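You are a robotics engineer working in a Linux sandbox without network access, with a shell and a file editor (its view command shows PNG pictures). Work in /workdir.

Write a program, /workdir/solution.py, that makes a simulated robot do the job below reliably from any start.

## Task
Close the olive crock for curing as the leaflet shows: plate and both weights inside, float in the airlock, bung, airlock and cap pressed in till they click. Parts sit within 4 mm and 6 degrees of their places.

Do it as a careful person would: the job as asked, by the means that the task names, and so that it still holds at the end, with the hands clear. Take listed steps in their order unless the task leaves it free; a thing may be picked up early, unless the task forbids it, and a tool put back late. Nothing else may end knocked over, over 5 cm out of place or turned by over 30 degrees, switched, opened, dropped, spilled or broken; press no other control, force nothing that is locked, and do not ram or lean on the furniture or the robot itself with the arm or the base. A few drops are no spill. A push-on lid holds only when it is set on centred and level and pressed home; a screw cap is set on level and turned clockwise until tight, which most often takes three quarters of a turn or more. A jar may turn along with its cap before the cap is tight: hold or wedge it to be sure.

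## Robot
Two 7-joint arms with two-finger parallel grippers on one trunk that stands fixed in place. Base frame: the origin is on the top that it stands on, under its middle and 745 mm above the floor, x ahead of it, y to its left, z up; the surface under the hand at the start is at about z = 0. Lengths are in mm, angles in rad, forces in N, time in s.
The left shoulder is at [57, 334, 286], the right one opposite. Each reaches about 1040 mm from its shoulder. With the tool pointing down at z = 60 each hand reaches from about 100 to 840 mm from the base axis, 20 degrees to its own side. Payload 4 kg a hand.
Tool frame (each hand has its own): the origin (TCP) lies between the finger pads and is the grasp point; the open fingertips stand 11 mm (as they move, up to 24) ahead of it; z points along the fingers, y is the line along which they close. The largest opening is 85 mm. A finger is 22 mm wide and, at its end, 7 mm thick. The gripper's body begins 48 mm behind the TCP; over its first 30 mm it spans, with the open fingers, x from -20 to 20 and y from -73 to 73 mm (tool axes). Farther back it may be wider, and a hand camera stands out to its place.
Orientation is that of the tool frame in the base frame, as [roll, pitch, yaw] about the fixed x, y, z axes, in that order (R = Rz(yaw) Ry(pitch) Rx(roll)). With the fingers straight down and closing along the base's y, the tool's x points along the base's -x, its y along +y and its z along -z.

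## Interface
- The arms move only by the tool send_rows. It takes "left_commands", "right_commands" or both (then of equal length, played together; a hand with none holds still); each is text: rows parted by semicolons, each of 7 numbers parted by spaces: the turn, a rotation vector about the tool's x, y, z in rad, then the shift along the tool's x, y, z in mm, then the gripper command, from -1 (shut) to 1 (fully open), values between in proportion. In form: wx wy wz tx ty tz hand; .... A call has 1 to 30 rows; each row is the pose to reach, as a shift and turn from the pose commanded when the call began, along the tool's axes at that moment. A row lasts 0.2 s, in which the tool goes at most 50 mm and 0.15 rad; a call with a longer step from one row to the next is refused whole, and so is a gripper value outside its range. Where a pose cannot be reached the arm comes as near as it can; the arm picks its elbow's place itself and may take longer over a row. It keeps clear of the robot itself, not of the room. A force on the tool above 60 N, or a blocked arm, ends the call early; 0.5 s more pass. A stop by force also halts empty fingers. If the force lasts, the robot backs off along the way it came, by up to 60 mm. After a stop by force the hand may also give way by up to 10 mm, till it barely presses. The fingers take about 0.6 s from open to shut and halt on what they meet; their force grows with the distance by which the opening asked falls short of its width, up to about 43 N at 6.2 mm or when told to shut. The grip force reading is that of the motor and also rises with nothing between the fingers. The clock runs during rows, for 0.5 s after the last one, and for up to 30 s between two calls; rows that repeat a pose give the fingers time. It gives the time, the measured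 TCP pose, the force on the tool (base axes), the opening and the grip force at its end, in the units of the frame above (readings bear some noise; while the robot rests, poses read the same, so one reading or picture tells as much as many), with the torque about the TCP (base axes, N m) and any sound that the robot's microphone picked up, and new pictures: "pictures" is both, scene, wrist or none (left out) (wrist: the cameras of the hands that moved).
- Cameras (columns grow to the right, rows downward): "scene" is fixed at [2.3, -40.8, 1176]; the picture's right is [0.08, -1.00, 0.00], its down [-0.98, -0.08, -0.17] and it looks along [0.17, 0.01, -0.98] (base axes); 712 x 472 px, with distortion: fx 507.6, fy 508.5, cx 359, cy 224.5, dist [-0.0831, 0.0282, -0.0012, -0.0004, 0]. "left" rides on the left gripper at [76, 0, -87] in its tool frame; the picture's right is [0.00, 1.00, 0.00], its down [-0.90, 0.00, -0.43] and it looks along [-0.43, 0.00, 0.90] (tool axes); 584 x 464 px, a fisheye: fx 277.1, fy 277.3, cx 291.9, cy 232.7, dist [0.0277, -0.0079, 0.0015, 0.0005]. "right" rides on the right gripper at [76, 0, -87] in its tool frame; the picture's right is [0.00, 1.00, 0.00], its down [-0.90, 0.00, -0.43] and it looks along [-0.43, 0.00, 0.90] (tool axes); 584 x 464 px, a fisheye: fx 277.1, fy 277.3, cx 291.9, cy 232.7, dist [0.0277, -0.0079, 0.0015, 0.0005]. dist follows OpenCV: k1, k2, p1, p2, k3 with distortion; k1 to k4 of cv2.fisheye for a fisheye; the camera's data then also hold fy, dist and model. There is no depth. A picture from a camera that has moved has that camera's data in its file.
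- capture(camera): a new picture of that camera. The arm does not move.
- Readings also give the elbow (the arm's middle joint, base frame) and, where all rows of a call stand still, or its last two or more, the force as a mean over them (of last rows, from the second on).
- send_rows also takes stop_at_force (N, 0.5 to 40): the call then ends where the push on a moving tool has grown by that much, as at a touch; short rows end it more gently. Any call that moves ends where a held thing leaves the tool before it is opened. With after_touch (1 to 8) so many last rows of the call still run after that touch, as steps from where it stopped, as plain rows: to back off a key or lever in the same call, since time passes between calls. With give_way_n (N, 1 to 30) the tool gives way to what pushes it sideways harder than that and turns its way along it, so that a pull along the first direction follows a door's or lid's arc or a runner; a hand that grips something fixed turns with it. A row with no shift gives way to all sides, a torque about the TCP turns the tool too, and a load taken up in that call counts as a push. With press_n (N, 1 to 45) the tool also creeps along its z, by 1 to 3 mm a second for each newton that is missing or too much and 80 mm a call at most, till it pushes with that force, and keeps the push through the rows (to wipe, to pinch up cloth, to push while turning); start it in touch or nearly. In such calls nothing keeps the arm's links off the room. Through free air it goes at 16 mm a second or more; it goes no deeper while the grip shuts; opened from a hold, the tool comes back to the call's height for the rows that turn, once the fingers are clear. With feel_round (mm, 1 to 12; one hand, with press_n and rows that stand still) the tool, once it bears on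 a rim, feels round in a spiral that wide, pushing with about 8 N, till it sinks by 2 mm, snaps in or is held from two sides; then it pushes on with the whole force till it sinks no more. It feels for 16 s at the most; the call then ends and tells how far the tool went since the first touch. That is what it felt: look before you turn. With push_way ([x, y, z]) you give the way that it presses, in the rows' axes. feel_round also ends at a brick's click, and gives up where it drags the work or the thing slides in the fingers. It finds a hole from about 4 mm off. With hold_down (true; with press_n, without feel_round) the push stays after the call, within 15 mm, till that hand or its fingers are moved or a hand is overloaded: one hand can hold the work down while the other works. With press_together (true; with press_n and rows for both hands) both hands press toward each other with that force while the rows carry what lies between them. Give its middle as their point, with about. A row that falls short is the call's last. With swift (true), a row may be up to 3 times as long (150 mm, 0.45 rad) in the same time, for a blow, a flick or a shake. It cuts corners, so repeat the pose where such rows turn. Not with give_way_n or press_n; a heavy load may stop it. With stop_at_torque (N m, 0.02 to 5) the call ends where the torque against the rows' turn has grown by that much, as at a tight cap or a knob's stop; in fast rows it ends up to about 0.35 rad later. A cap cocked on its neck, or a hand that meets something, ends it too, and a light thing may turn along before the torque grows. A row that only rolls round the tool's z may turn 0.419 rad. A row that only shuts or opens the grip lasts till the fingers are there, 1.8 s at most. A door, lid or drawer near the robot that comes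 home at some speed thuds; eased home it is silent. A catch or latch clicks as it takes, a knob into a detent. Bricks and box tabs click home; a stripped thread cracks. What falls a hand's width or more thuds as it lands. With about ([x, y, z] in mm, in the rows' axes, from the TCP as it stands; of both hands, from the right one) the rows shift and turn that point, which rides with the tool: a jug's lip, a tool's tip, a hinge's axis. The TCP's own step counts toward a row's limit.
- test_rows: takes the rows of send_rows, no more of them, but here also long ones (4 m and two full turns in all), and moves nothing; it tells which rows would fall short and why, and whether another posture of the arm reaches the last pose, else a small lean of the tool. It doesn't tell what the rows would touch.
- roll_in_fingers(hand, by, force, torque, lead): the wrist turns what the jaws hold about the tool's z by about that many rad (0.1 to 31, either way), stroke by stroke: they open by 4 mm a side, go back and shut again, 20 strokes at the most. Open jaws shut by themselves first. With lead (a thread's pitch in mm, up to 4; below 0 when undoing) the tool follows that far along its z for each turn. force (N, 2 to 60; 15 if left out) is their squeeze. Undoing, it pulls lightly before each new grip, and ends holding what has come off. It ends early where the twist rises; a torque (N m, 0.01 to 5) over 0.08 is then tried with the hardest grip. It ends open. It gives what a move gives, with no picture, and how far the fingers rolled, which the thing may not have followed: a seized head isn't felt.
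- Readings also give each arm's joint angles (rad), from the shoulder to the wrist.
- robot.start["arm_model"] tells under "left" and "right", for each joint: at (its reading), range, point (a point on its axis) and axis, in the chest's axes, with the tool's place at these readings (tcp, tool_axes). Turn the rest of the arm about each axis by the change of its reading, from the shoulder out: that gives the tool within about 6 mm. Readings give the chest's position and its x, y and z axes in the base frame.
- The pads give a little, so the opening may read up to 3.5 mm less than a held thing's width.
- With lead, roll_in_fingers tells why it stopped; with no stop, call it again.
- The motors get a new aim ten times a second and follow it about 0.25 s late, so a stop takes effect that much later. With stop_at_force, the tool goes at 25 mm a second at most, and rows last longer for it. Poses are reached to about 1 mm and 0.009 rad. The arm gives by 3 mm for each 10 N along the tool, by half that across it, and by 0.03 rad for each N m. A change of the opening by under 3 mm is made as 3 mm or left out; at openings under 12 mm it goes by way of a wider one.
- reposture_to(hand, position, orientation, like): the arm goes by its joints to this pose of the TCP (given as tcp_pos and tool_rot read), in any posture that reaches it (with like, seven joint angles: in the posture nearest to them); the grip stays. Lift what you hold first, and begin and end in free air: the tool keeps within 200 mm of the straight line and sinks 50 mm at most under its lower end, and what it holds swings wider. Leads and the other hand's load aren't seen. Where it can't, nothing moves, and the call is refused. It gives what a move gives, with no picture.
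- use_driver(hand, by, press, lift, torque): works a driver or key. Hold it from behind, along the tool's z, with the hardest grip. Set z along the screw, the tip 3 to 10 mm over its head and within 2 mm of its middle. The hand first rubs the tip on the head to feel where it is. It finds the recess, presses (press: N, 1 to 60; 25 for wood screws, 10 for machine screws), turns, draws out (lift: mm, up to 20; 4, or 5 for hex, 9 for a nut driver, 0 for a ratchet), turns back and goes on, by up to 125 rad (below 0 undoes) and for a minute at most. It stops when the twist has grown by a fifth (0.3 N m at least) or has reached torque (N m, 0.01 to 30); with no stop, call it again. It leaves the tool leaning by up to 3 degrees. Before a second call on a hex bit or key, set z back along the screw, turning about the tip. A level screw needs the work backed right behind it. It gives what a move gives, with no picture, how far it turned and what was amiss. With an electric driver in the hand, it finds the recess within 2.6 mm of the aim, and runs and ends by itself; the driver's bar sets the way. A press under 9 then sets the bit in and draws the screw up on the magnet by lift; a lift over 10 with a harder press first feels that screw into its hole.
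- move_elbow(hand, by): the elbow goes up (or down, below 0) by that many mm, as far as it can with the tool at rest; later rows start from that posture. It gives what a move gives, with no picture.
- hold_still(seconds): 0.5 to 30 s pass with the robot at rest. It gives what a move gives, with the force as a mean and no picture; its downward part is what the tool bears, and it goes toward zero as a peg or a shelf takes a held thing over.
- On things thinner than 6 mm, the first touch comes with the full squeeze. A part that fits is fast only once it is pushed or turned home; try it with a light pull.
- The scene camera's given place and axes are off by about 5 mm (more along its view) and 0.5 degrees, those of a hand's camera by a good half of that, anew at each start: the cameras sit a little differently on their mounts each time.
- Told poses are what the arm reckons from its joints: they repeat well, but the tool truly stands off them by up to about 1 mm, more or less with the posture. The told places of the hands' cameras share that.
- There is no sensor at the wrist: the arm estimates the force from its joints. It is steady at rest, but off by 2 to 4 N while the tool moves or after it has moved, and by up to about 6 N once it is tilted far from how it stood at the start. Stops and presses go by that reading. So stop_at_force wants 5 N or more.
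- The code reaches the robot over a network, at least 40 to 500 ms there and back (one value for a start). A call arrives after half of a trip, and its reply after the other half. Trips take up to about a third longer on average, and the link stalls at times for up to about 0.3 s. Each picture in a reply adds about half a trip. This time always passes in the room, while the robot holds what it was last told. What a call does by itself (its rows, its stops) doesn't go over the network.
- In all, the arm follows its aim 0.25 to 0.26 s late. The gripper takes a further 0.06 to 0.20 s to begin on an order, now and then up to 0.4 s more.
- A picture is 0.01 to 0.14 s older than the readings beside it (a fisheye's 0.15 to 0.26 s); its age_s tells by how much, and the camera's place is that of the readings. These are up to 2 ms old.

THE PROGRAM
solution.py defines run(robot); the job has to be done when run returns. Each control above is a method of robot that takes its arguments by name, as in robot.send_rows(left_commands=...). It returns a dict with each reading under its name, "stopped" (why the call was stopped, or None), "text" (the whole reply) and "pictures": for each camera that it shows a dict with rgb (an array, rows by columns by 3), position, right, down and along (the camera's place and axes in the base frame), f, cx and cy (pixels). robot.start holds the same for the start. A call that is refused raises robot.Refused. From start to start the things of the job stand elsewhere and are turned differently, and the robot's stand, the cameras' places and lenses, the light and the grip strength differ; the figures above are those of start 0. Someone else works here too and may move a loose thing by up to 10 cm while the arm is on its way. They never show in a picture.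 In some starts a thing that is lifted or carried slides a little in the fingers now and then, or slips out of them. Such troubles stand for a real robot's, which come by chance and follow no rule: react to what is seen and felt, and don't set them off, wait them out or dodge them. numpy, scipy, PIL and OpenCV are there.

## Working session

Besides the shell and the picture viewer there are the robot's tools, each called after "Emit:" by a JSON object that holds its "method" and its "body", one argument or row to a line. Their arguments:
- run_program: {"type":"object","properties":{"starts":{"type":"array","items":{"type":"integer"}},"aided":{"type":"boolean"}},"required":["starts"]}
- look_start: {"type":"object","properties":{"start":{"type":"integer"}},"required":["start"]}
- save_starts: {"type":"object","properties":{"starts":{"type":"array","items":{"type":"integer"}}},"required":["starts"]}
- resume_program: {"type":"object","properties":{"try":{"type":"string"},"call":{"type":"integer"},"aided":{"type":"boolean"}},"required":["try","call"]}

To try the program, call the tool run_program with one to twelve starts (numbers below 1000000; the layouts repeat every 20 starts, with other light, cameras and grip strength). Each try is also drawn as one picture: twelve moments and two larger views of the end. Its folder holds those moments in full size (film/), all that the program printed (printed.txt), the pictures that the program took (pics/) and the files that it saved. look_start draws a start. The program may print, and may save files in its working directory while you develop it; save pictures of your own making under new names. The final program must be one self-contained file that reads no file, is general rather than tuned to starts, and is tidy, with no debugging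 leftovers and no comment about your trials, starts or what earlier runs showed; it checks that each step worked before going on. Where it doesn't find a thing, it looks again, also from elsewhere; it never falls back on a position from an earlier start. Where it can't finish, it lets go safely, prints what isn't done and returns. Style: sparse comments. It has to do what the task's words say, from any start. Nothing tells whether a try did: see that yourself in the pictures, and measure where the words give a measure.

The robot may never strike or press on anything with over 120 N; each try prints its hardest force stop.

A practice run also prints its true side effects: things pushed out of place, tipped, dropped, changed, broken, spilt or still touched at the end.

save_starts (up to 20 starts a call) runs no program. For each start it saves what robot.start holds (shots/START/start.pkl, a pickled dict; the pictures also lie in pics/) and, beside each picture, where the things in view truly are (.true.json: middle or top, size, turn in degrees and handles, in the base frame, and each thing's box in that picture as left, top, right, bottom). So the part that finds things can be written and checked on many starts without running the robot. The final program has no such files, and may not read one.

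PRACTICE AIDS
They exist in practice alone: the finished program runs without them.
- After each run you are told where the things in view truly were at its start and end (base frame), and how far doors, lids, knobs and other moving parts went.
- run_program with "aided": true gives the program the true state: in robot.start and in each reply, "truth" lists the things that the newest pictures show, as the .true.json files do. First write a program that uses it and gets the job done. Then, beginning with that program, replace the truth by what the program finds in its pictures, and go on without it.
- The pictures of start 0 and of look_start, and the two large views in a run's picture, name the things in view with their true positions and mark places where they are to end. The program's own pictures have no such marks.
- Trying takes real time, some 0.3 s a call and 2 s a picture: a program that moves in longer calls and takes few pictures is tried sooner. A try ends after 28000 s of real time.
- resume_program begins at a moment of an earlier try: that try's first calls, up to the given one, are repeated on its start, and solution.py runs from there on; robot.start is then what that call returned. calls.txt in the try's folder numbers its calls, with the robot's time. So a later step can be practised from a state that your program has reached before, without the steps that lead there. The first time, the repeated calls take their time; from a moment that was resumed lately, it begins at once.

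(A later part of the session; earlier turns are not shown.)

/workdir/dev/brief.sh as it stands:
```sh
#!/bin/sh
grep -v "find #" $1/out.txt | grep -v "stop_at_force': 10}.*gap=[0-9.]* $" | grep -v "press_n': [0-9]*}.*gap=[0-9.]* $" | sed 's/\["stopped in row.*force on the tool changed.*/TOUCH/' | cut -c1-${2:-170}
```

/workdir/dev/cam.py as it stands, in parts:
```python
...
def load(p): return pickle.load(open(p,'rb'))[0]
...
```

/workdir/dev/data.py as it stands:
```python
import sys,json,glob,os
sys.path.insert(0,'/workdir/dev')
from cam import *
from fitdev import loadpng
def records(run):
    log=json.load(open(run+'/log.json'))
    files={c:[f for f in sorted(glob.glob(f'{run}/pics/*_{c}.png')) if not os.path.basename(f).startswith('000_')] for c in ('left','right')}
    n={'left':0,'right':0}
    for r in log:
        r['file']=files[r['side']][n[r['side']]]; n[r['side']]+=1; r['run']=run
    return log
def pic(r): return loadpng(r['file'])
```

```bash
cd /workdir; ls runs | tail -12; dev/brief.sh runs/026_start71 200 | head -70
```

```text
024_start68
025_start65
025_start66
025_start68
026_start69
026_start70
026_start71
026_start72
026_start73
026_start74
026_start75
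026_start76
  mount left [ 0.66  3.22 -3.15] [-0.15 -0.04 -0.1 ]
  60.1 PLAN plate at [329.0, 570.0, 5.0] tilt 0 lean 0 relay False twist 4.50 room 56
the plate is not where it was
  79.4 PLAN plate at [321.0, 507.0, 4.0] tilt 0 lean 0 relay False twist 3.31 room 17
    92.8 left {'stop_at_force': 10} p=[320.7, 508.4, 66.1] F=[1.0, 0.2, 1.3] gap=28.5 TOUCH
the fingers did not get round the plate
  96.2 PLAN plate at [320.0, 508.0, 5.0] tilt 0 lean 0 relay False twist 3.26 room 19
   107.5 left {'stop_at_force': 10} p=[321.4, 508.4, 66.3] F=[1.2, 0.1, 2.5] gap=28.5 TOUCH
the fingers did not get round the plate
 110.7 PLAN plate at [320.0, 508.0, 4.0] tilt 0 lean 0 relay False twist 3.29 room 19
   120.8 left {'stop_at_force': 10} p=[320.9, 508.7, 66.4] F=[0.5, -1.4, 1.1] gap=28.5 TOUCH
the fingers did not get round the plate
 128.7 PLAN plate at [321.0, 510.0, 4.0] tilt 0 lean 0 relay False twist 4.58 room 37
   held [0.1, 0.0, 34.2] gap 6.0 from [320.5, 508.0, 4.7] err=[0.5, 0.0, -0.3] yaw=-0.3
   156.6 left  p=[346.6, 116.6, 177.1] F=[2.3, -0.6, 0.6] gap=0.0 ['stopped in row 14 (left hand): the held thing left the tool; the commanded pose is now the measured one']
the left arm was stopped: stopped in row 14 (left hand): the held thing left the tool; the commanded pose is now the measured one
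  identify 3 tilt 1 yaw 77 [0.87, 0.91, 0.88] [342.0, 183.0, 115.0] err=[0.3, -0.0, 0.2] yaw=-0.6
 178.9 PLAN plate at [342.0, 183.0, 115.0] tilt 1 lean 0 relay False twist 1.83 room 167
   held [-0.4, 0.0, 33.9] gap 6.0 from [342.4, 183.1, 114.5] err=[0.3, 0.2, -0.5] yaw=0.6
   track #28 [-0.5, 0.0, 34.1] foot-seat 84.0 gap 6.0 err=[0.5, 0.9, -0.7] yaw=-0.3
   track #29 [-0.4, 0.0, 34.0] foot-seat 62.2 gap 6.0 err=[0.8, 0.3, -1.1] yaw=-0.2
   249.6 left {'stop_at_force': 7} p=[393.0, 168.6, 95.4] F=[0.7, -1.4, 1.7] gap=6.0 TOUCH
   inserted True off [0.2, 0.4, -0.6] foot-seat -0.6
 256.0 DONE plate off [1.0, 0.6, 0.0]
 256.0 PLAN weight at [400.0, 423.0, 6.0] tilt 0 lean 0 relay False twist 4.44 room 45
   held [0.3, -0.0, 41.6] gap 12.0 from [397.3, 425.4, 5.5] err=[-0.3, 0.4, 0.5] yaw=-0.5
   track #34 [0.2, 0.3, 42.1] foot-seat 78.6 gap 12.0 err=[0.2, 0.7, 0.3] yaw=-0.5
   track #35 [0.0, 0.2, 42.3] foot-seat 57.8 gap 12.0 err=[0.8, 0.7, 0.2] yaw=-0.1
   298.3 left {'stop_at_force': 7} p=[365.2, 183.6, 108.3] F=[0.7, -0.8, -1.2] gap=12.0 TOUCH
   inserted True off [0.6, 0.3, 0.0] foot-seat 0.0
 304.8 DONE weight off [1.0, 0.1, 0.0]
 304.8 PLAN weight at [264.0, 386.0, 6.0] tilt 0 lean -8 relay False twist 2.46 room 68
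   held [3.5, 0.0, 42.7] gap 12.0 from [260.0, 387.1, 5.8] err=[0.6, -0.1, 0.8] yaw=-0.1
   track #40 [3.2, -0.1, 43.4] foot-seat 79.2 gap 12.0 err=[0.7, 0.7, -0.2] yaw=-0.3
   track #41 [3.1, -0.1, 43.3] foot-seat 57.9 gap 12.0 err=[1.0, 0.8, 0.2] yaw=-0.3
   346.7 left {'stop_at_force': 7} p=[424.0, 156.8, 109.7] F=[0.1, -0.5, -2.3] gap=12.0 TOUCH
   inserted True off [0.7, -0.5, 0.4] foot-seat 0.4
 353.1 DONE weight off [0.5, -1.3, 0.0]
  mount right [ 1.51  0.72 -3.32] [ 0.04  0.04 -0.02]
 386.9 PLAN lid at [344.0, -154.0, 5.0] tilt 0 lean 0 relay False twist 1.80 room 64
   held [0.3, -0.0, 38.3] gap 42.3 from [344.5, -153.5, 5.5] err=[-0.5, -0.5, 0.5]
   track #51 [0.9, 0.1, 38.8] foot-seat 36.4 gap 42.3 err=[-0.4, -0.8, -0.5]
   track #52 [1.2, 0.0, 45.5] foot-seat 10.0 gap 42.3 err=[-0.3, -1.0, 0.4]
   track #53 [1.4, 0.1, 45.6] foot-seat 15.1 gap 42.3 err=[-0.3, -0.5, 0.0]
   433.4 right {'stop_at_force': 7} p=[391.2, 167.5, 153.8] F=[0.4, -2.6, -4.2] gap=42.3 TOUCH
   inserted True off [0.0, 0.1, 0.2] foot-seat 0.2
 440.6 DONE lid off [-0.4, 0.5, 0.0]
 440.6 PLAN bung at [224.0, -149.0, 1.0] tilt 0 lean 0 relay False twist 1.78 room 57
   held [-0.4, 0.0, 36.4] gap 27.6 from [224.3, -151.6, 4.9] err=[-0.7, -0.6, -0.1]
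   track #58 [-0.9, 0.4, 37.8] foot-seat 39.9 gap 27.6 err=[-1.3, -0.4, -1.6]
   track #59 [-0.9, 0.0, 37.8] foot-seat 20.2 gap 28.8 err=[-1.4, 0.2, -1.9]
   476.0 right {'stop_at_force': 7} p=[392.7, 167.6, 167.4] F=[-2.6, -1.4, -0.3] gap=29.1 TOUCH
   inserted True off [-0.1, 0.5, -0.4] foot-seat -0.4
   485.1 right {'stop_at_force': 6} p=[392.8, 166.9, 182.7] F=[-0.4, -1.6, -0.9] gap=6.3 TOUCH
   489.6 right {'press_n': 25} p=[391.9, 166.8, 181.4] F=[-1.3, -3.5, 26.4] gap=6.9 ['heard: snap']
 495.4 DONE bung off [-0.9, -1.2, 0.0]
 495.4 PLAN airlock at [438.0, -307.0, 7.0] tilt 0 lean 0 relay False twist 4.65 room 41
   held [-0.4, 0.0, 60.6] gap 36.0 from [439.9, -309.0, 8.2] err=[-0.1, -1.0, 1.2]
   track #64 [-0.2, 0.0, 61.0] foot-seat 44.2 gap 35.7 err=[0.4, -0.5, 0.2]
   track #65 [-0.0, 0.0, 59.1] foot-seat 25.2 gap 34.8 err=[1.4, -0.7, 0.0]
   track #66 [0.2, 0.0, 58.8] foot-seat 23.6 gap 34.8 err=[0.7, -0.2, 0.7]
   538.5 right {'stop_at_force': 7} p=[391.8, 166.4, 204.1] F=[0.7, -3.0, -0.8] gap=34.8 TOUCH
   inserted True off [0.1, 0.2, 2.3] foot-seat 2.3
   547.0 right {'stop_at_force': 6} p=[391.4, 166.2, 230.7] F=[-0.9, -0.8, -0.4] gap=24.0 TOUCH
   549.2 right {'press_n': 15} p=[390.9, 165.6, 229.1] F=[0.0, -0.8, 15.2] gap=24.3 ['heard: snap']
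 555.0 DONE airlock off [0.0, 0.0, 0.0]
 555.0 PLAN float at [341.0, -303.0, 4.0] tilt 0 lean 0 relay False twist 1.74 room 72
   held [0.0, -0.0, 47.8] gap 20.7 from [342.2, -303.7, 5.8] err=[-0.8, -0.7, 0.8]
   track #71 [-0.0, 0.1, 48.2] foot-seat 74.8 gap 20.7 err=[-0.5, -0.3, 0.1]
   track #72 [-0.3, 0.0, 48.6] foot-seat 53.6 gap 20.7 err=[-0.5, -0.7, -0.3]
```

```bash
cd /workdir; grep -n -B14 -A6 "60 N\|above 60\|too high\|exceed" runs/026_start75/out.txt | cut -c1-230 | head -70; cat dev/lib.py
```

```text
102-   340.0 right {'stop_at_force': 10} p=[246.6, -482.8, 40.8] F=[-0.2, 0.8, 1.3] gap=52.0 
103-   find #38 bung t0 r12: 0.82 [247.5, -482.6, 4.8] err=[0.5, -0.6, -0.2]
104-   held [1.4, 0.0, 36.4] gap 28.0 from [247.5, -482.6, 4.8] err=[0.5, -0.6, -0.2]
105-   track #39 [1.2, 0.4, 36.2] foot-seat 40.6 gap 28.0 err=[0.4, -1.1, -0.1]
106-   find #39 lid t0 r20: 0.67 [386.8, -83.5, 108.0] err=[0.8, -1.5, 0.0]
107-   track #40 [1.2, -0.0, 36.0] foot-seat 20.2 gap 28.8 err=[0.5, -0.7, -0.1]
108-   366.7 right {'stop_at_force': 7} p=[388.2, -84.0, 174.2] F=[-1.1, 0.0, 1.7] gap=28.8 ["stopped in row 4 (right hand): the force on the tool changed by as much as was asked; the commanded pose now lies on the row's line, as 
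109-   track #41 [1.2, -0.1, 35.0] foot-seat 9.2 gap 28.8 err=[0.9, -1.1, -0.0] TILT=4
110-   370.7 right {'press_n': 10, 'feel_round': 3} p=[387.3, -84.6, 165.2] F=[-0.6, 0.8, 2.6] gap=28.8 ['the right tool went since the first touch: [-0.2, -0.7, -7.7]', 'stopped in row 8 (right hand): it sank and bears again, or 
111-   track #42 [0.7, -0.1, 34.0] foot-seat 1.2 gap 28.8 err=[0.9, -0.3, 0.2]
112-   inserted True off [-0.8, -0.1, 1.2] foot-seat 1.2
113-   377.5 right {'stop_at_force': 6} p=[386.6, -83.3, 182.6] F=[-1.5, 1.2, 2.6] gap=6.5 ["stopped in row 4 (right hand): the force on the tool changed by as much as was asked; the commanded pose now lies on the row's line, as f
114-   379.9 right {'press_n': 15} p=[386.6, -83.1, 182.4] F=[-2.9, -0.5, 15.6] gap=6.5 
115-   382.4 right {'press_n': 25} p=[386.5, -83.5, 181.6] F=[-2.5, -0.6, 26.4] gap=6.8 ['heard: snap']
116:   383.7 right  p=[386.1, -83.5, 181.6] F=[-0.6, 1.0, 3.4] gap=6.5 ['stops so far: 1, the hardest at 60 N', 'stopped in row 2 (right hand): the force on the tool passed its limit at 60 N (the readings are from after the stop);
117:   385.1 right  p=[386.1, -82.9, 201.7] F=[-2.1, 0.4, 0.0] gap=6.5 ['stops so far: 1, the hardest at 60 N']
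118:   386.4 right  p=[386.0, -83.5, 236.9] F=[-0.5, 0.0, -1.5] gap=6.5 ['stops so far: 1, the hardest at 60 N']
119:   387.9 right  p=[342.6, -48.5, 237.1] F=[-1.5, 0.7, -0.1] gap=6.5 ['stops so far: 1, the hardest at 60 N']
120:   389.1 right  p=[342.8, -48.4, 237.0] F=[0.9, 0.2, 0.8] gap=6.5 ['stops so far: 1, the hardest at 60 N']
121-   find #43 bung t0 r15: 0.88 [384.0, -82.9, 130.0] err=[1.0, -0.9, 0.0]
122- 389.1 DONE bung off [-2.8, 0.5, 0.0]
123- 389.1 PLAN airlock at [436.0, -510.0, 7.0] tilt 0 lean 0 relay False twist 1.76 room 42
124:   391.6 right  p=[342.5, -49.1, 257.1] F=[-0.9, 0.6, 1.8] gap=58.0 ['stops so far: 1, the hardest at 60 N']
125:   396.6 right  p=[436.9, -509.6, 168.2] F=[-0.8, 1.7, 1.3] gap=58.0 ['stops so far: 1, the hardest at 60 N']
126-   find #44 airlock t0 r25: 0.91 [440.4, -508.5, 6.8] err=[0.4, -0.5, -0.2]
127:   398.4 right  p=[440.4, -508.3, 157.1] F=[-0.7, 0.5, 2.0] gap=58.0 ['stops so far: 1, the hardest at 60 N']
128:   401.9 right {'stop_at_force': 10} p=[440.4, -509.2, 102.3] F=[0.2, 1.7, 2.3] gap=58.0 ['stops so far: 1, the hardest at 60 N']
129-   find #45 airlock t0 r12: 0.93 [440.4, -508.5, 7.5] err=[0.4, -0.5, 0.5]
130:   403.9 right  p=[440.9, -508.2, 103.8] F=[-1.0, -0.8, 1.3] gap=58.0 ['stops so far: 1, the hardest at 60 N']
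131:   406.5 right {'stop_at_force': 10} p=[440.3, -508.5, 68.1] F=[0.6, 1.0, 1.7] gap=58.0 ['stops so far: 1, the hardest at 60 N']
132-   find #46 airlock t0 r12: 0.92 [440.3, -508.5, 7.7] err=[0.3, -0.5, 0.7]
133:   408.4 right  p=[440.5, -508.5, 68.6] F=[0.2, 0.2, 1.6] gap=58.0 ['stops so far: 1, the hardest at 60 N']
134:   410.0 right  p=[440.5, -508.5, 68.6] F=[0.2, 0.6, 1.5] gap=34.8 ['stops so far: 1, the hardest at 60 N']
135:   411.7 right  p=[440.2, -508.1, 98.8] F=[-0.2, 0.5, 0.0] gap=34.8 ['stops so far: 1, the hardest at 60 N']
136-   held [-0.1, 0.0, 60.9] gap 34.8 from [440.3, -508.5, 7.7] err=[0.3, -0.5, 0.7]
137:   413.6 right  p=[439.3, -508.3, 248.2] F=[-0.2, -0.9, 1.0] gap=34.8 ['stops so far: 1, the hardest at 60 N']
138:   417.9 right  p=[335.5, -45.9, 245.4] F=[-1.2, 1.0, 0.4] gap=34.8 ['stops so far: 1, the hardest at 60 N']
139:   419.2 right  p=[336.5, -46.0, 247.3] F=[-0.6, 0.6, 1.5] gap=34.8 ['stops so far: 1, the hardest at 60 N']
140-   track #47 [-0.6, -0.0, 60.8] foot-seat 43.5 gap 34.8 err=[0.5, -0.6, 0.2]
141-   find #47 bung t0 r20: 0.80 [383.9, -82.7, 130.0] err=[0.9, -0.7, 0.0]
142:   421.6 right  p=[384.2, -84.0, 248.0] F=[0.0, 0.2, -1.1] gap=34.8 ['stops so far: 1, the hardest at 60 N']
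143:   423.1 right  p=[384.2, -82.8, 226.8] F=[-0.9, 2.6, 0.2] gap=34.8 ['stops so far: 1, the hardest at 60 N']
144-   track #48 [-0.7, -0.1, 60.9] foot-seat 22.9 gap 34.8 err=[0.4, -0.1, 0.6]
145:   425.0 right  p=[384.8, -83.0, 220.8] F=[-0.1, 0.4, 2.2] gap=34.8 ['stops so far: 1, the hardest at 60 N']
146:   426.3 right  p=[384.9, -83.1, 221.0] F=[-0.3, 0.1, 1.7] gap=34.8 ['stops so far: 1, the hardest at 60 N']
147:   427.7 right  p=[384.2, -84.3, 220.8] F=[-0.9, 0.4, 1.2] gap=34.8 ['stops so far: 1, the hardest at 60 N']
148:   428.9 right  p=[384.8, -83.1, 221.7] F=[-0.8, 2.2, 0.6] gap=34.8 ['stops so far: 1, the hardest at 60 N']
149:   430.7 right {'stop_at_force': 7} p=[385.6, -82.5, 212.6] F=[-1.0, 1.0, -0.1] gap=34.8 ['stops so far: 1, the hardest at 60 N', "stopped in row 4 (right hand): the force on the tool changed by as much as was asked; the comma
150-   track #49 [0.5, -0.1, 61.0] foot-seat 8.6 gap 34.8 err=[-1.4, 0.5, -2.1] TILT=4
151:   449.2 right {'press_n': 10, 'feel_round': 3} p=[385.0, -79.1, 203.9] F=[-3.1, 2.0, 8.2] gap=34.8 ['the right tool went since the first touch: [0.4, 3.3, -0.4]', 'stops so far: 1, the hardest at 60 N']
152-   track #50 [0.8, -0.1, 60.6] foot-seat 0.3 gap 34.8 err=[-0.7, 0.5, -1.9] TILT=3
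153-   inserted True off [1.7, 3.6, 0.3] foot-seat 0.3
154:   452.4 right  p=[384.7, -79.1, 204.4] F=[-0.2, 0.7, 1.3] gap=57.5 ['stops so far: 1, the hardest at 60 N']
155:   454.0 right  p=[386.9, -80.1, 240.0] F=[0.1, 1.5, 0.6] gap=57.5 ['stops so far: 1, the hardest at 60 N']
156:   455.4 right  p=[383.7, -82.9, 238.9] F=[-0.7, 2.1, 0.9] gap=23.5 ['stops so far: 1, the hardest at 60 N']
157:   457.1 right {'stop_at_force': 6} p=[384.4, -82.4, 230.7] F=[-1.7, 1.0, 0.4] gap=24.0 ['stops so far: 1, the hardest at 60 N', "stopped in row 4 (right hand): the force on the tool changed by as much as was asked; the comman
158:   459.6 right {'press_n': 15} p=[384.0, -82.6, 230.3] F=[-2.4, 2.1, 15.1] gap=24.0 ['stops so far: 1, the hardest at 60 N']
159:   462.1 right {'press_n': 25} p=[383.6, -82.5, 229.9] F=[-2.5, 1.5, 25.1] gap=24.5 ['stops so far: 1, the hardest at 60 N']
160:   464.5 right {'press_n': 35} p=[384.0, -83.1, 229.0] F=[-0.7, -2.1, 36.0] gap=22.8 ['heard: snap', 'stops so far: 1, the hardest at 60 N']
161:   466.1 right  p=[380.2, -85.0, 230.4] F=[-0.7, 1.8, -0.2] gap=24.5 ['stops so far: 1, the hardest at 60 N', 'stopped in row 3 (right hand): the held thing left the tool; the commanded pose is now the measured one']
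162:   467.6 right  p=[380.1, -85.0, 250.5] F=[-0.7, 1.0, -0.6] gap=24.5 ['stops so far: 1, the hardest at 60 N']
163:   468.8 right  p=[380.0, -85.2, 285.0] F=[-0.9, 0.6, -0.2] gap=24.5 ['stops so far: 1, the hardest at 60 N']
164:   470.3 right  p=[342.2, -48.9, 284.2] F=[-0.4, 1.1, 0.6] gap=24.5 ['stops so far: 1, the hardest at 60 N']
165:   471.6 right  p=[342.7, -49.2, 285.4] F=[-0.4, -0.4, 0.8] gap=24.5 ['stops so far: 1, the hardest at 60 N']
166-   find #51 airlock t0 r15: 0.90 [384.7, -81.6, 143.0] err=[-0.3, -0.6, 0.0]
167- 471.6 DONE airlock off [0.8, 1.2, 0.0]
168- 471.6 PLAN float at [339.0, -506.0, 4.0] tilt 0 lean 0 relay False twist 4.49 room 72
169:   474.0 right  p=[342.3, -49.6, 305.4] F=[0.5, 1.6, 1.0] gap=44.5 ['stops so far: 1, the hardest at 60 N']
170:   486.1 right  p=[338.8, -507.0, 151.7] F=[0.5, 0.5, 0.0] gap=44.5 ['stops so far: 1, the hardest at 60 N']
171-   find #52 float t0 r25: 0.94 [343.2, -504.6, 3.1] err=[0.2, -1.6, -1.9]
import sys,json,glob,os
sys.path.insert(0,'/workdir/dev')
import data, cam
from cam import save
for f in ('a_head','b_parts','b_view','b_find'):
    if os.path.exists(f'/workdir/src/{f}.py'): exec(compile(open(f'/workdir/src/{f}.py').read(),f,'exec'))
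NAME={'crock': 'olive crock', 'plate': 'pressing plate', 'weight': 'half-moon weight', 'lid': 'crock lid', 'bung': 'rubber bung', 'airlock': 'airlock body', 'float': 'airlock float', 'cap': 'airlock cap'}
PARTS={p.name:p for p in (CROCK,PLATE,WEIGHT,LID,BUNG,AIRLOCK,FLOAT,CAP)}
RUNS=sorted(glob.glob('/workdir/runs/009_*')+glob.glob('/workdir/runs/010_*'))
NONE=Pose([0,0,0])
def tool(r): return Pose(r['p'],r['R'])
def view(r,mount=None): return View(data.pic(r),mount or (Pose(*r['mount']) if 'mount' in r else NONE),tool(r),r['gap'])
def truths(r,part):
    out=[]
    for t in r['truth'] or []:
        if t['name']==NAME[part.name]:
            pose=upright(np.array(t['centre'])*FLAT+(sum(t['foot_top_z'])/2-part.height/2)*UP,np.radians(t['yaw']))
            if part.name=="weight": pose=pose+-2.4*pose.R[:,1]
            pose.raw=t; out.append(pose)
    return out
def show(v,items,centre=None,size=200,out=400,mask=True,gamma=.8,label=''):
    c=v.project(items[0][1].place([0,0,items[0][0].height/2])) if centre is None else np.array(centre)
    s=out/size
    M=np.array([[s,0,(out-1)/2-s*c[0]],[0,s,(out-1)/2-s*c[1]]])
    rgb=(255*(v.lens['rgb']/255)**gamma).astype(np.uint8)
    if mask:
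        e=cv2.morphologyEx(v.hidden,cv2.MORPH_GRADIENT,np.ones((2,2),np.uint8))>0; rgb[e]=rgb[e]*.5+np.array([0,0,127])
    im=cv2.warpAffine(rgb,M,(out,out),flags=cv2.INTER_CUBIC)
    for part,pose in items:
        pts,n,t,sh=v.edges(part,pose,3)
        px=v.project(pose.place(pts))
        for q,u,h in zip(px,t,sh):
            a=np.round(M@[*q,1]).astype(int); good=np.linalg.norm(q-u)<1 and h>1
            cv2.circle(im,(int(a[0]),int(a[1])),1,(0,255,0) if good else (255,0,255),-1)
    cv2.putText(im,label,(3,12),0,.42,(0,255,255),1)
    return im
def grid(name,ims,cols):
    ims=list(ims)
    while len(ims)%cols: ims.append(ims[0]*0)
    save(name,np.vstack([np.hstack(ims[i:i+cols]) for i in range(0,len(ims),cols)]))
```

```bash
cd /workdir; sed -n 116p runs/026_start75/out.txt; grep -n "38[0-9]\.[0-9]" runs/026_start75/calls.txt | cut -c1-400 | head; echo; for r in runs/026_* runs/025_* runs/024_* runs/023_*; do echo == $r; grep -A2 "heard: snap" $r/out.txt | grep -v "^--" | cut -c1-130; done | head -150
```

```text
   383.7 right  p=[386.1, -83.5, 181.6] F=[-0.6, 1.0, 3.4] gap=6.5 ['stops so far: 1, the hardest at 60 N', 'stopped in row 2 (right hand): the force on the tool passed its limit at 60 N (the readings are from after the stop); the commanded pose is ']
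208:208 382.4 s send_rows
209:209 383.7 s send_rows
210:210 385.1 s send_rows
211:211 386.4 s send_rows
212:212 387.9 s send_rows
213:213 389.1 s send_rows
214:214 389.5 s capture

== runs/026_start69
   320.4 right {'press_n': 25} p=[395.4, 192.6, 181.8] F=[0.6, -1.5, 25.6] gap=6.4 ['heard: snap']
   find #43 bung t0 r15: 0.72 [394.5, 192.0, 130.0] err=[-0.5, -0.0, 0.0]
 325.8 DONE bung off [-1.0, -1.3, 0.0]
   381.1 right {'press_n': 35} p=[391.3, 187.5, 213.6] F=[1.1, -2.2, 16.7] gap=28.0 ['heard: snap']
   find #49 airlock t0 r15: 0.91 [396.4, 194.1, 143.0] err=[-0.6, -0.9, 0.0]
 387.1 DONE airlock off [1.8, 2.3, 0.0]
   488.5 right {'press_n': 25} p=[396.4, 193.5, 236.1] F=[1.5, -0.2, 25.8] gap=14.8 ['heard: snap']
   find #61 cap t0 r15: 0.86 [395.1, 192.9, 197.0] err=[-0.9, -1.1, 0.0]
 493.9 DONE cap off [-1.3, -1.3, 0.0]
== runs/026_start70
   343.8 right {'press_n': 25} p=[384.0, -90.8, 181.4] F=[-0.6, -2.8, 24.2] gap=6.5 ['heard: snap']
   find #43 bung t0 r15: 0.78 [383.6, -93.0, 130.0] err=[0.6, 1.0, 0.0]
 349.8 DONE bung off [-0.3, -1.4, 0.0]
   407.3 right {'press_n': 35} p=[382.9, -95.4, 228.0] F=[-5.0, -5.3, 36.4] gap=26.8 ['heard: snap']
   408.7 right  p=[381.5, -95.8, 230.4] F=[-1.8, 0.5, -2.4] gap=24.8 ['stopped in row 3 (right hand): the held thing left the tool
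   find #49 airlock t0 r15: 0.92 [385.4, -93.0, 143.0] err=[1.4, -1.0, 0.0]
   521.7 right {'press_n': 15} p=[385.2, -93.3, 236.0] F=[-2.3, -0.4, 15.6] gap=14.0 ['heard: snap']
   find #61 cap t0 r15: 0.93 [384.9, -93.6, 197.0] err=[1.9, -0.6, -0.0]
 527.6 DONE cap off [-0.4, -0.5, 0.0]
== runs/026_start71
   489.6 right {'press_n': 25} p=[391.9, 166.8, 181.4] F=[-1.3, -3.5, 26.4] gap=6.9 ['heard: snap']
   find #60 bung t0 r15: 0.77 [391.1, 166.0, 130.0] err=[0.1, -1.0, 0.0]
 495.4 DONE bung off [-0.9, -1.2, 0.0]
   549.2 right {'press_n': 15} p=[390.9, 165.6, 229.1] F=[0.0, -0.8, 15.2] gap=24.3 ['heard: snap']
   find #67 airlock t0 r15: 0.91 [391.5, 166.3, 143.0] err=[0.5, -0.7, 0.0]
 555.0 DONE airlock off [0.0, 0.0, 0.0]
   658.5 right {'press_n': 15} p=[391.8, 165.6, 235.8] F=[0.6, -2.7, 15.1] gap=13.5 ['heard: snap']
   find #79 cap t0 r15: 0.91 [391.1, 166.2, 197.0] err=[0.1, -0.8, 0.0]
 664.2 DONE cap off [-0.4, -0.3, 0.0]
== runs/026_start72
   331.9 right {'press_n': 35} p=[386.8, 120.6, 181.4] F=[-0.5, -1.2, 35.7] gap=6.1 ['heard: snap']
   find #45 bung t0 r15: 0.84 [387.1, 121.0, 130.0] err=[0.1, 0.0, 0.0]
 337.5 DONE bung off [-0.0, -0.3, 0.0]
   389.4 right {'press_n': 35} p=[384.4, 117.8, 227.7] F=[-2.8, -7.9, 33.4] gap=24.1 ['heard: snap']
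   391.7 right  p=[384.0, 116.8, 241.4] F=[0.2, 1.1, -2.4] gap=25.2 ['stopped in row 3 (right hand): the held thing left the tool;
   find #51 airlock t0 r15: 0.92 [388.2, 122.5, 143.0] err=[0.2, 0.5, 0.0]
   493.5 right {'press_n': 15} p=[387.1, 122.6, 235.8] F=[-0.3, 0.3, 14.9] gap=13.6 ['heard: snap']
   find #63 cap t0 r15: 0.93 [387.5, 122.5, 197.0] err=[-0.5, 0.5, 0.0]
 498.9 DONE cap off [-0.6, -0.1, 0.0]
== runs/026_start73
   381.1 right {'press_n': 25} p=[342.1, -150.3, 181.4] F=[-0.3, -1.8, 25.3] gap=5.5 ['heard: snap']
   find #45 bung t0 r15: 0.85 [341.5, -151.5, 130.0] err=[0.5, -1.5, 0.0]
 387.6 DONE bung off [0.1, -1.1, 0.0]
   446.8 right {'press_n': 35} p=[341.6, -151.4, 228.9] F=[-2.8, -1.2, 36.3] gap=24.8 ['heard: snap']
   find #51 airlock t0 r15: 0.91 [341.4, -151.4, 143.0] err=[0.4, -1.4, 0.0]
 453.5 DONE airlock off [0.0, 0.2, 0.0]
   561.1 right {'press_n': 25} p=[341.8, -151.9, 235.9] F=[-1.9, 0.1, 25.7] gap=13.5 ['heard: snap']
   find #63 cap t0 r15: 0.87 [341.1, -152.0, 197.0] err=[0.1, -2.0, -0.0]
 567.6 DONE cap off [-0.4, -0.7, 0.0]
== runs/026_start74
   311.8 right {'press_n': 15} p=[386.4, 109.1, 181.0] F=[-1.4, -1.0, 15.6] gap=6.3 ['heard: snap']
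   find #43 bung t0 r15: 0.85 [386.4, 108.9, 130.0] err=[0.4, -1.1, 0.0]
 317.2 DONE bung off [-0.4, 0.2, 0.0]
   372.1 right {'press_n': 35} p=[385.4, 107.4, 228.5] F=[-2.1, -3.6, 37.3] gap=22.5 ['heard: snap']
   find #49 airlock t0 r15: 0.91 [386.4, 108.2, 143.0] err=[0.4, -1.8, 0.0]
 378.2 DONE airlock off [-0.1, -0.3, 0.0]
   476.6 right {'press_n': 25} p=[385.6, 107.4, 235.3] F=[0.1, -0.8, 26.1] gap=14.1 ['heard: snap']
   find #61 cap t0 r15: 0.87 [386.3, 108.1, 197.0] err=[0.3, -1.9, 0.0]
 482.1 DONE cap off [-0.1, -0.1, 0.0]
== runs/026_start75
   382.4 right {'press_n': 25} p=[386.5, -83.5, 181.6] F=[-2.5, -0.6, 26.4] gap=6.8 ['heard: snap']
   383.7 right  p=[386.1, -83.5, 181.6] F=[-0.6, 1.0, 3.4] gap=6.5 ['stops so far: 1, the hardest at 60 N', 'stopped in row 2 (rig
   385.1 right  p=[386.1, -82.9, 201.7] F=[-2.1, 0.4, 0.0] gap=6.5 ['stops so far: 1, the hardest at 60 N']
   464.5 right {'press_n': 35} p=[384.0, -83.1, 229.0] F=[-0.7, -2.1, 36.0] gap=22.8 ['heard: snap', 'stops so far: 1, the hardest
   466.1 right  p=[380.2, -85.0, 230.4] F=[-0.7, 1.8, -0.2] gap=24.5 ['stops so far: 1, the hardest at 60 N', 'stopped in row 3 (r
   467.6 right  p=[380.1, -85.0, 250.5] F=[-0.7, 1.0, -0.6] gap=24.5 ['stops so far: 1, the hardest at 60 N']
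   622.9 right {'press_n': 25} p=[384.5, -81.8, 235.8] F=[-2.6, 0.1, 24.6] gap=13.5 ['heard: snap', 'stops so far: 1, the hardest 
   624.3 right  p=[382.9, -83.8, 243.8] F=[-2.0, 0.3, 0.6] gap=13.5 ['stops so far: 1, the hardest at 60 N']
   625.8 right  p=[382.8, -84.0, 264.2] F=[-1.0, 0.1, 1.2] gap=13.5 ['stops so far: 1, the hardest at 60 N']
== runs/026_start76
   356.8 right {'press_n': 35} p=[375.9, 6.5, 181.1] F=[-0.5, -2.2, 35.9] gap=4.0 ['heard: snap']
   find #41 bung t0 r15: 0.81 [374.3, 5.7, 130.0] err=[0.3, -0.3, 0.0]
 363.3 DONE bung off [-1.3, -0.9, 0.0]
   418.9 right {'press_n': 35} p=[373.5, 5.1, 228.7] F=[1.0, -5.3, 37.2] gap=24.8 ['heard: snap']
   find #47 airlock t0 r15: 0.92 [374.6, 4.9, 143.0] err=[-0.4, -0.1, 0.0]
 425.3 DONE airlock off [0.4, -0.6, 0.0]
   547.3 right {'press_n': 25} p=[374.9, 5.4, 235.2] F=[0.8, -0.9, 25.9] gap=13.6 ['heard: snap']
   find #61 cap t0 r15: 0.88 [375.2, 4.8, 197.0] err=[0.2, -0.2, 0.0]
 553.6 DONE cap off [0.6, -0.4, 0.0]
== runs/025_start65
== runs/025_start66
   726.5 right {'press_n': 35} p=[406.5, -72.2, 180.8] F=[-3.0, -2.6, 37.5] gap=6.7 ['heard: snap']
   find #83 bung t0 r15: 0.76 [405.8, -73.0, 130.0] err=[-0.2, 1.0, 0.0]
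 732.5 DONE bung off [-1.1, -0.7, 0.0]
   824.5 right {'press_n': 25} p=[405.6, -73.4, 228.6] F=[-2.6, -1.8, 26.1] gap=21.8 ['heard: snap']
   825.7 right  p=[403.9, -74.4, 235.3] F=[-0.6, 2.1, -0.3] gap=24.1 ['stopped in row 3 (right hand): the held thing left the tool
   find #96 airlock t0 r15: 0.89 [407.6, -72.6, 143.0] err=[0.6, 0.4, 0.0]
== runs/025_start68
== runs/024_start64
== runs/024_start65
== runs/024_start66
== runs/024_start67
== runs/024_start68
== runs/023_start58
== runs/023_start59
   395.7 right {'press_n': 25} p=[395.6, 155.8, 181.5] F=[-2.9, -6.9, 24.7] gap=4.9 ['heard: snap']
   find #50 bung t0 r15: 0.79 [395.6, 156.0, 130.0] err=[0.6, -0.0, 0.0]
 402.4 DONE bung off [0.9, 0.8, 0.0]
   463.5 right {'press_n': 35} p=[396.0, 156.2, 229.2] F=[-4.5, -6.5, 34.3] gap=22.9 ['heard: snap']
   find #56 airlock t0 r15: 0.91 [395.9, 157.0, 143.0] err=[0.9, -0.0, 0.0]
 470.8 DONE airlock off [0.2, 0.8, 0.0]
   609.2 right {'press_n': 35} p=[396.4, 157.4, 235.6] F=[-3.3, -6.2, 34.4] gap=14.4 ['heard: snap']
   find #70 cap t0 r15: 0.90 [393.4, 153.6, 197.0] err=[0.4, -0.4, 0.0]
   find #71 cap t0 r15: 0.86 [393.8, 153.4, 197.0] err=[0.8, -0.6, 0.0]
== runs/023_start60
   309.8 right {'press_n': 35} p=[397.6, 108.9, 181.1] F=[-6.0, -10.4, 35.3] gap=6.0 ['heard: snap']
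   find #43 bung t0 r15: 0.80 [399.0, 109.7, 130.0] err=[-0.0, -1.3, 0.0]
   find #44 bung t0 r15: 0.75 [398.2, 110.2, 130.0] err=[-0.8, -0.8, 0.0]
   363.9 right {'press_n': 25} p=[398.6, 111.1, 228.6] F=[-3.2, -4.5, 24.7] gap=24.5 ['heard: snap']
   find #50 airlock t0 r15: 0.91 [399.0, 109.4, 143.0] err=[0.0, -1.6, 0.0]
 369.3 DONE airlock off [0.7, -0.6, 0.0]
   462.8 right {'press_n': 25} p=[399.0, 110.7, 235.2] F=[-5.1, -7.6, 26.2] gap=14.8 ['heard: snap']
   find #62 cap t0 r15: 0.94 [397.9, 109.6, 197.0] err=[-1.1, -1.4, 0.0]
 468.1 DONE cap off [-0.5, -0.0, 0.0]
== runs/023_start61
   325.4 right {'press_n': 35} p=[375.8, 149.6, 181.4] F=[-4.7, -10.4, 35.2] gap=6.7 ['heard: snap']
   find #44 bung t0 r15: 0.76 [375.6, 150.0, 130.0] err=[0.6, -0.0, 0.0]
 331.0 DONE bung off [0.5, 0.6, 0.0]
   376.4 right {'press_n': 35} p=[374.8, 150.7, 229.1] F=[-4.6, -7.7, 35.4] gap=22.7 ['heard: snap']
   find #50 airlock t0 r15: 0.91 [376.0, 151.5, 143.0] err=[-0.0, 0.5, 0.0]
 382.7 DONE airlock off [0.4, 1.3, 0.0]
   487.8 right {'press_n': 15} p=[375.9, 151.2, 235.8] F=[-2.5, -3.7, 15.1] gap=14.1 ['heard: snap']
   find #64 cap t0 r15: 0.94 [375.4, 151.0, 197.0] err=[-0.6, -0.0, 0.0]
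 493.2 DONE cap off [-0.5, -0.4, 0.0]
== runs/023_start62
   376.4 right {'press_n': 25} p=[386.6, -26.7, 181.2] F=[-5.5, -5.4, 24.6] gap=6.8 ['heard: snap']
   find #47 bung t0 r15: 0.80 [386.9, -26.7, 130.0] err=[0.9, 0.3, 0.0]
 382.1 DONE bung off [0.4, -0.3, 0.0]
   432.2 right {'press_n': 35} p=[386.3, -26.4, 228.6] F=[-5.2, -5.3, 35.6] gap=23.6 ['heard: snap']
   433.5 right  p=[386.1, -26.9, 231.1] F=[-0.3, 0.0, 0.8] gap=24.0 ['stopped in row 3 (right hand): the held thing left the tool;
   find #53 airlock t0 r15: 0.92 [386.8, -26.4, 143.0] err=[0.8, 0.6, 0.0]
   563.8 right {'press_n': 25} p=[387.2, -24.8, 235.2] F=[-3.5, -4.1, 23.7] gap=14.0 ['heard: snap']
   find #67 cap t0 r15: 0.86 [385.6, -28.7, 197.0] err=[0.6, 0.3, 0.0]
 569.5 DONE cap off [-1.4, -2.3, 0.0]
== runs/023_start63
   324.1 right {'press_n': 35} p=[410.2, 93.2, 180.7] F=[-8.2, -9.5, 34.9] gap=6.7 ['heard: snap']
   find #47 bung t0 r15: 0.82 [410.0, 92.9, 130.0] err=[0.0, -0.1, 0.0]
 329.6 DONE bung off [0.7, 0.4, 0.0]
   386.1 right {'press_n': 45} p=[410.9, 94.2, 228.4] F=[-4.5, -7.5, 45.3] gap=22.9 ['heard: snap']
   388.4 right  p=[410.7, 93.0, 239.6] F=[0.3, -1.8, 1.2] gap=24.1 ['stopped in row 3 (right hand): the held thing left the tool; 
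   find #53 airlock t0 r15: 0.91 [411.4, 94.8, 143.0] err=[0.4, -1.2, 0.0]
   490.6 right {'press_n': 25} p=[411.1, 94.3, 235.0] F=[-2.3, -5.4, 24.7] gap=14.4 ['heard: snap']
   find #65 cap t0 r15: 0.94 [410.7, 94.8, 197.0] err=[-0.3, -1.2, 0.0]
 495.9 DONE cap off [-0.6, -0.0, 0.0]
```

```bash
cd /workdir; for r in runs/026_*; do echo == $r; awk '/PLAN airlock/{f=1} /DONE airlock/{print; f=0} f' $r/out.txt | grep -v "stops so far.*'\]$" | grep -E "press_n|force': [67]\}|inserted|DONE|left the tool|PLAN" | cut -c1-120; done
```

```text
== runs/026_start69
 325.8 PLAN airlock at [442.0, -308.0, 8.0] tilt 0 lean 0 relay False twist 4.65 room 43
   369.0 right {'stop_at_force': 7} p=[395.1, 191.6, 205.4] F=[-1.8, -2.0, 0.3] gap=36.0 ["stopped in row 7 (right hand)
   inserted True off [0.7, -0.0, 2.1] foot-seat 2.1
   374.1 right {'stop_at_force': 6} p=[394.9, 191.9, 231.0] F=[0.6, -1.5, 0.8] gap=23.6 ["stopped in row 4 (right hand):
   376.2 right {'press_n': 15} p=[394.5, 191.2, 230.7] F=[0.8, -1.0, 15.6] gap=24.0 
   378.4 right {'press_n': 25} p=[394.1, 191.1, 230.4] F=[0.0, -3.2, 25.7] gap=24.4 
   381.1 right {'press_n': 35} p=[391.3, 187.5, 213.6] F=[1.1, -2.2, 16.7] gap=28.0 ['heard: snap']
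 387.1 DONE airlock off [1.8, 2.3, 0.0]
== runs/026_start70
 349.8 PLAN airlock at [437.0, -508.0, 7.0] tilt 0 lean 0 relay False twist 1.75 room 42
   390.8 right {'stop_at_force': 7} p=[384.4, -93.8, 206.5] F=[-2.1, -1.3, 0.1] gap=34.8 ["stopped in row 5 (right hand)
   inserted True off [-0.1, 0.5, 2.5] foot-seat 2.5
   399.8 right {'stop_at_force': 6} p=[384.7, -93.3, 230.6] F=[-1.8, 1.0, 0.7] gap=24.0 ["stopped in row 4 (right hand):
   402.1 right {'press_n': 15} p=[384.5, -93.6, 230.3] F=[-2.2, 0.0, 14.2] gap=24.0 
   404.4 right {'press_n': 25} p=[384.2, -93.7, 230.0] F=[-3.4, -0.6, 26.3] gap=24.5 
   407.3 right {'press_n': 35} p=[382.9, -95.4, 228.0] F=[-5.0, -5.3, 36.4] gap=26.8 ['heard: snap']
   408.7 right  p=[381.5, -95.8, 230.4] F=[-1.8, 0.5, -2.4] gap=24.8 ['stopped in row 3 (right hand): the held thing lef
 413.5 DONE airlock off [1.3, 0.9, 0.0]
== runs/026_start71
 495.4 PLAN airlock at [438.0, -307.0, 7.0] tilt 0 lean 0 relay False twist 4.65 room 41
   538.5 right {'stop_at_force': 7} p=[391.8, 166.4, 204.1] F=[0.7, -3.0, -0.8] gap=34.8 ["stopped in row 6 (right hand)
   inserted True off [0.1, 0.2, 2.3] foot-seat 2.3
   547.0 right {'stop_at_force': 6} p=[391.4, 166.2, 230.7] F=[-0.9, -0.8, -0.4] gap=24.0 ["stopped in row 4 (right hand
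   549.2 right {'press_n': 15} p=[390.9, 165.6, 229.1] F=[0.0, -0.8, 15.2] gap=24.3 ['heard: snap']
 555.0 DONE airlock off [0.0, 0.0, 0.0]
== runs/026_start72
 337.5 PLAN airlock at [439.0, -310.0, 6.0] tilt 0 lean 0 relay False twist 4.66 room 41
   377.1 right {'stop_at_force': 7} p=[386.5, 120.5, 205.6] F=[0.9, 1.2, -0.1] gap=35.7 ["stopped in row 6 (right hand):
   inserted True off [0.5, -0.0, 2.0] foot-seat 2.0
   382.4 right {'stop_at_force': 6} p=[387.6, 121.1, 230.5] F=[1.0, -0.7, 0.7] gap=24.1 ["stopped in row 4 (right hand):
   384.6 right {'press_n': 15} p=[386.9, 121.0, 230.3] F=[0.8, -2.0, 15.4] gap=24.5 
   386.8 right {'press_n': 25} p=[386.8, 120.6, 230.1] F=[0.3, -1.8, 25.8] gap=24.8 
   389.4 right {'press_n': 35} p=[384.4, 117.8, 227.7] F=[-2.8, -7.9, 33.4] gap=24.1 ['heard: snap']
   391.7 right  p=[384.0, 116.8, 241.4] F=[0.2, 1.1, -2.4] gap=25.2 ['stopped in row 3 (right hand): the held thing left
 394.9 DONE airlock off [1.1, 1.4, 0.0]
== runs/026_start73
 387.6 PLAN airlock at [392.0, -561.0, 8.0] tilt 0 lean 0 relay False twist 1.65 room 48
   429.5 right {'stop_at_force': 7} p=[340.9, -151.6, 205.3] F=[-0.3, 3.3, 1.9] gap=36.0 ["stopped in row 6 (right hand)
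   inserted True off [0.1, 0.7, 2.1] foot-seat 2.1
   439.5 right {'stop_at_force': 6} p=[341.7, -151.4, 230.6] F=[-0.8, -0.1, 2.4] gap=23.5 ["stopped in row 4 (right hand
   442.0 right {'press_n': 15} p=[341.4, -151.5, 230.3] F=[0.0, 0.0, 14.5] gap=24.0 
   444.4 right {'press_n': 25} p=[341.5, -151.5, 230.1] F=[-1.5, -0.4, 25.7] gap=24.5 
   446.8 right {'press_n': 35} p=[341.6, -151.4, 228.9] F=[-2.8, -1.2, 36.3] gap=24.8 ['heard: snap']
 453.5 DONE airlock off [0.0, 0.2, 0.0]
== runs/026_start74
 317.2 PLAN airlock at [437.0, -308.0, 5.0] tilt 0 lean 0 relay False twist 4.65 room 41
   359.5 right {'stop_at_force': 7} p=[386.6, 108.9, 205.7] F=[1.4, -0.9, 0.5] gap=35.9 ["stopped in row 6 (right hand):
   inserted True off [-0.3, -0.5, 1.7] foot-seat 1.7
   364.8 right {'stop_at_force': 6} p=[386.2, 108.7, 230.2] F=[-0.6, -0.1, 1.9] gap=23.5 ["stopped in row 4 (right hand)
   367.0 right {'press_n': 15} p=[385.9, 108.4, 229.9] F=[-1.2, -1.8, 15.7] gap=23.5 
   369.2 right {'press_n': 25} p=[385.5, 107.9, 229.6] F=[-1.0, -2.1, 25.8] gap=24.4 
   372.1 right {'press_n': 35} p=[385.4, 107.4, 228.5] F=[-2.1, -3.6, 37.3] gap=22.5 ['heard: snap']
 378.2 DONE airlock off [-0.1, -0.3, 0.0]
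== runs/026_start75
 389.1 PLAN airlock at [436.0, -510.0, 7.0] tilt 0 lean 0 relay False twist 1.76 room 42
   430.7 right {'stop_at_force': 7} p=[385.6, -82.5, 212.6] F=[-1.0, 1.0, -0.1] gap=34.8 ['stops so far: 1, the hardest 
   inserted True off [1.7, 3.6, 0.3] foot-seat 0.3
   457.1 right {'stop_at_force': 6} p=[384.4, -82.4, 230.7] F=[-1.7, 1.0, 0.4] gap=24.0 ['stops so far: 1, the hardest a
 471.6 DONE airlock off [0.8, 1.2, 0.0]
== runs/026_start76
 363.3 PLAN airlock at [441.0, -454.0, 6.0] tilt 0 lean 0 relay False twist 1.62 room 41
   405.8 right {'stop_at_force': 7} p=[374.7, 5.3, 205.6] F=[0.0, -1.1, 0.7] gap=34.8 ["stopped in row 5 (right hand): t
   inserted True off [-0.0, -0.3, 1.9] foot-seat 1.9
   411.8 right {'stop_at_force': 6} p=[374.3, 5.0, 230.3] F=[2.7, -2.3, 0.3] gap=23.6 ["stopped in row 4 (right hand): t
   414.1 right {'press_n': 15} p=[374.0, 4.9, 230.0] F=[2.4, -3.1, 14.9] gap=24.0 
   416.5 right {'press_n': 25} p=[373.9, 5.1, 229.9] F=[1.0, -4.1, 27.1] gap=24.4 
   418.9 right {'press_n': 35} p=[373.5, 5.1, 228.7] F=[1.0, -5.3, 37.2] gap=24.8 ['heard: snap']
 425.3 DONE airlock off [0.4, -0.6, 0.0]
```

```bash
cd /workdir; cat > dev/drift.py <<'E'
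import sys,json,glob,numpy as np
for run in sorted(sum([glob.glob(a) for a in sys.argv[1:]],[])):
    try: log=json.load(open(run+'/log.json'))
    except Exception: continue
    row=[];crock=None
    for r in log:
        t={x['name']:x for x in r['truth'] or []}
        if 'olive crock' in t: crock=np.array(t['olive crock']['centre'][:2])
        if r['tag'].startswith('inspect') and 'crock lid' in t and t['crock lid']['centre'][2]>100:
            name=r['tag'].split()[-1]
            s=f"{name}:{(np.array(t['crock lid']['centre'][:2])-crock).round(1).tolist()}"
            if name in('float','cap') and 'airlock float' in t: s+=f" fl{(np.array(t['airlock float']['centre'][:2])-crock).round(1).tolist()}"
            row.append(s.replace('.0','').replace(', ',','))
    print(run[5:],crock,' '.join(row))
E
python3 dev/drift.py 'runs/026_*' 'runs/025_*' 'runs/023_*'; python3 -c "
import json;l=json.load(open('/workdir/runs/026_start73/log.json'));print(l[-1]['truth'][:3])"
```

```text
023_start58 [411. 131.] 
023_start59 [394. 156.] lid:[0,-1] bung:[1,0] airlock:[1,1] float:[1,1] fl[2,0] cap:[-1,-2] fl[1,-3] cap:[-1,-2] fl[1,-3]
023_start60 [397. 109.] lid:[0,0] bung:[2,2] bung:[2,2] airlock:[2,2] float:[2,2] fl[3,0] cap:[2,2] fl[3,0]
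023_start61 [375. 149.] lid:[0,1] bung:[0,1] airlock:[1,2] float:[1,2] fl[0,2] cap:[1,2] fl[0,2]
023_start62 [384. -27.] lid:[2,1] bung:[2,0] airlock:[2,0] float:[2,0] fl[2,0] cap:[1,-2] fl[0,-2]
023_start63 [409.  94.] lid:[1,-1] bung:[1,-1] airlock:[2,2] float:[2,2] fl[2,2] cap:[2,2] fl[2,2]
025_start65 [394.  73.] 
025_start66 [406. -73.] lid:[1,0] bung:[0,-1] airlock:[1,0]
025_start68 [396. 108.] 
026_start69 [397. 194.] lid:[-1,0] bung:[-2,-1] airlock:[0,1] float:[0,1] fl[-1,1] cap:[-1,0] fl[-2,0]
026_start70 [383. -92.] lid:[0,0] bung:[0,-2] airlock:[1,0] float:[1,0] fl[2,-1] cap:[0,-1] fl[2,-1]
026_start71 [393. 168.] lid:[-1,0] bung:[-2,-1] airlock:[-2,-1] float:[-2,-1] fl[-1,-2] cap:[-2,-1] fl[-1,-2]
026_start72 [389. 121.] lid:[-2,0] bung:[-2,0] airlock:[-1,1] float:[-1,1] fl[-2,2] cap:[-1,1] fl[-2,2]
026_start73 [ 341. -147.] lid:[0,-2] bung:[0,-3] airlock:[0,-3] float:[0,-3] fl[0,-4] cap:[0,-3] fl[0,-4]
026_start74 [386. 111.] lid:[0,-1] bung:[0,-1] airlock:[0,-1] float:[0,-1] fl[0,-3] cap:[0,-1] fl[0,-3]
026_start75 [385. -82.] lid:[1,0] bung:[-3,0] airlock:[0,1] float:[0,1] fl[1,2] cap:[-1,0] fl[0,1]
026_start76 [376.   7.] lid:[1,0] bung:[-1,-1] airlock:[0,-2] float:[0,-2] fl[-1,-1] cap:[-1,-2] fl[-1,-1]
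[{'name': 'olive crock', 'centre': [341.0, -147.0, 58.0], 'size': [150.0, 150.0, 115.0], 'yaw': -88.0, 'tilt': 0, 'foot_top_z': [0.0, 115.0]}, {'name': 'pressing plate', 'centre': [341.0, -149.0, 81.0], 'size': [127.0, 127.0, 38.0], 'yaw': -149.0, 'tilt': 0, 'foot_top_z': [62.0, 100.0]}, {'name': 'half-moon weight', 'centre': [359.0, -178.0, 83.0], 'size': [124.0, 57.0, 34.0], 'yaw': -149.0, 'tilt': 0, 'foot_top_z': [66.0, 100.0]}]
```

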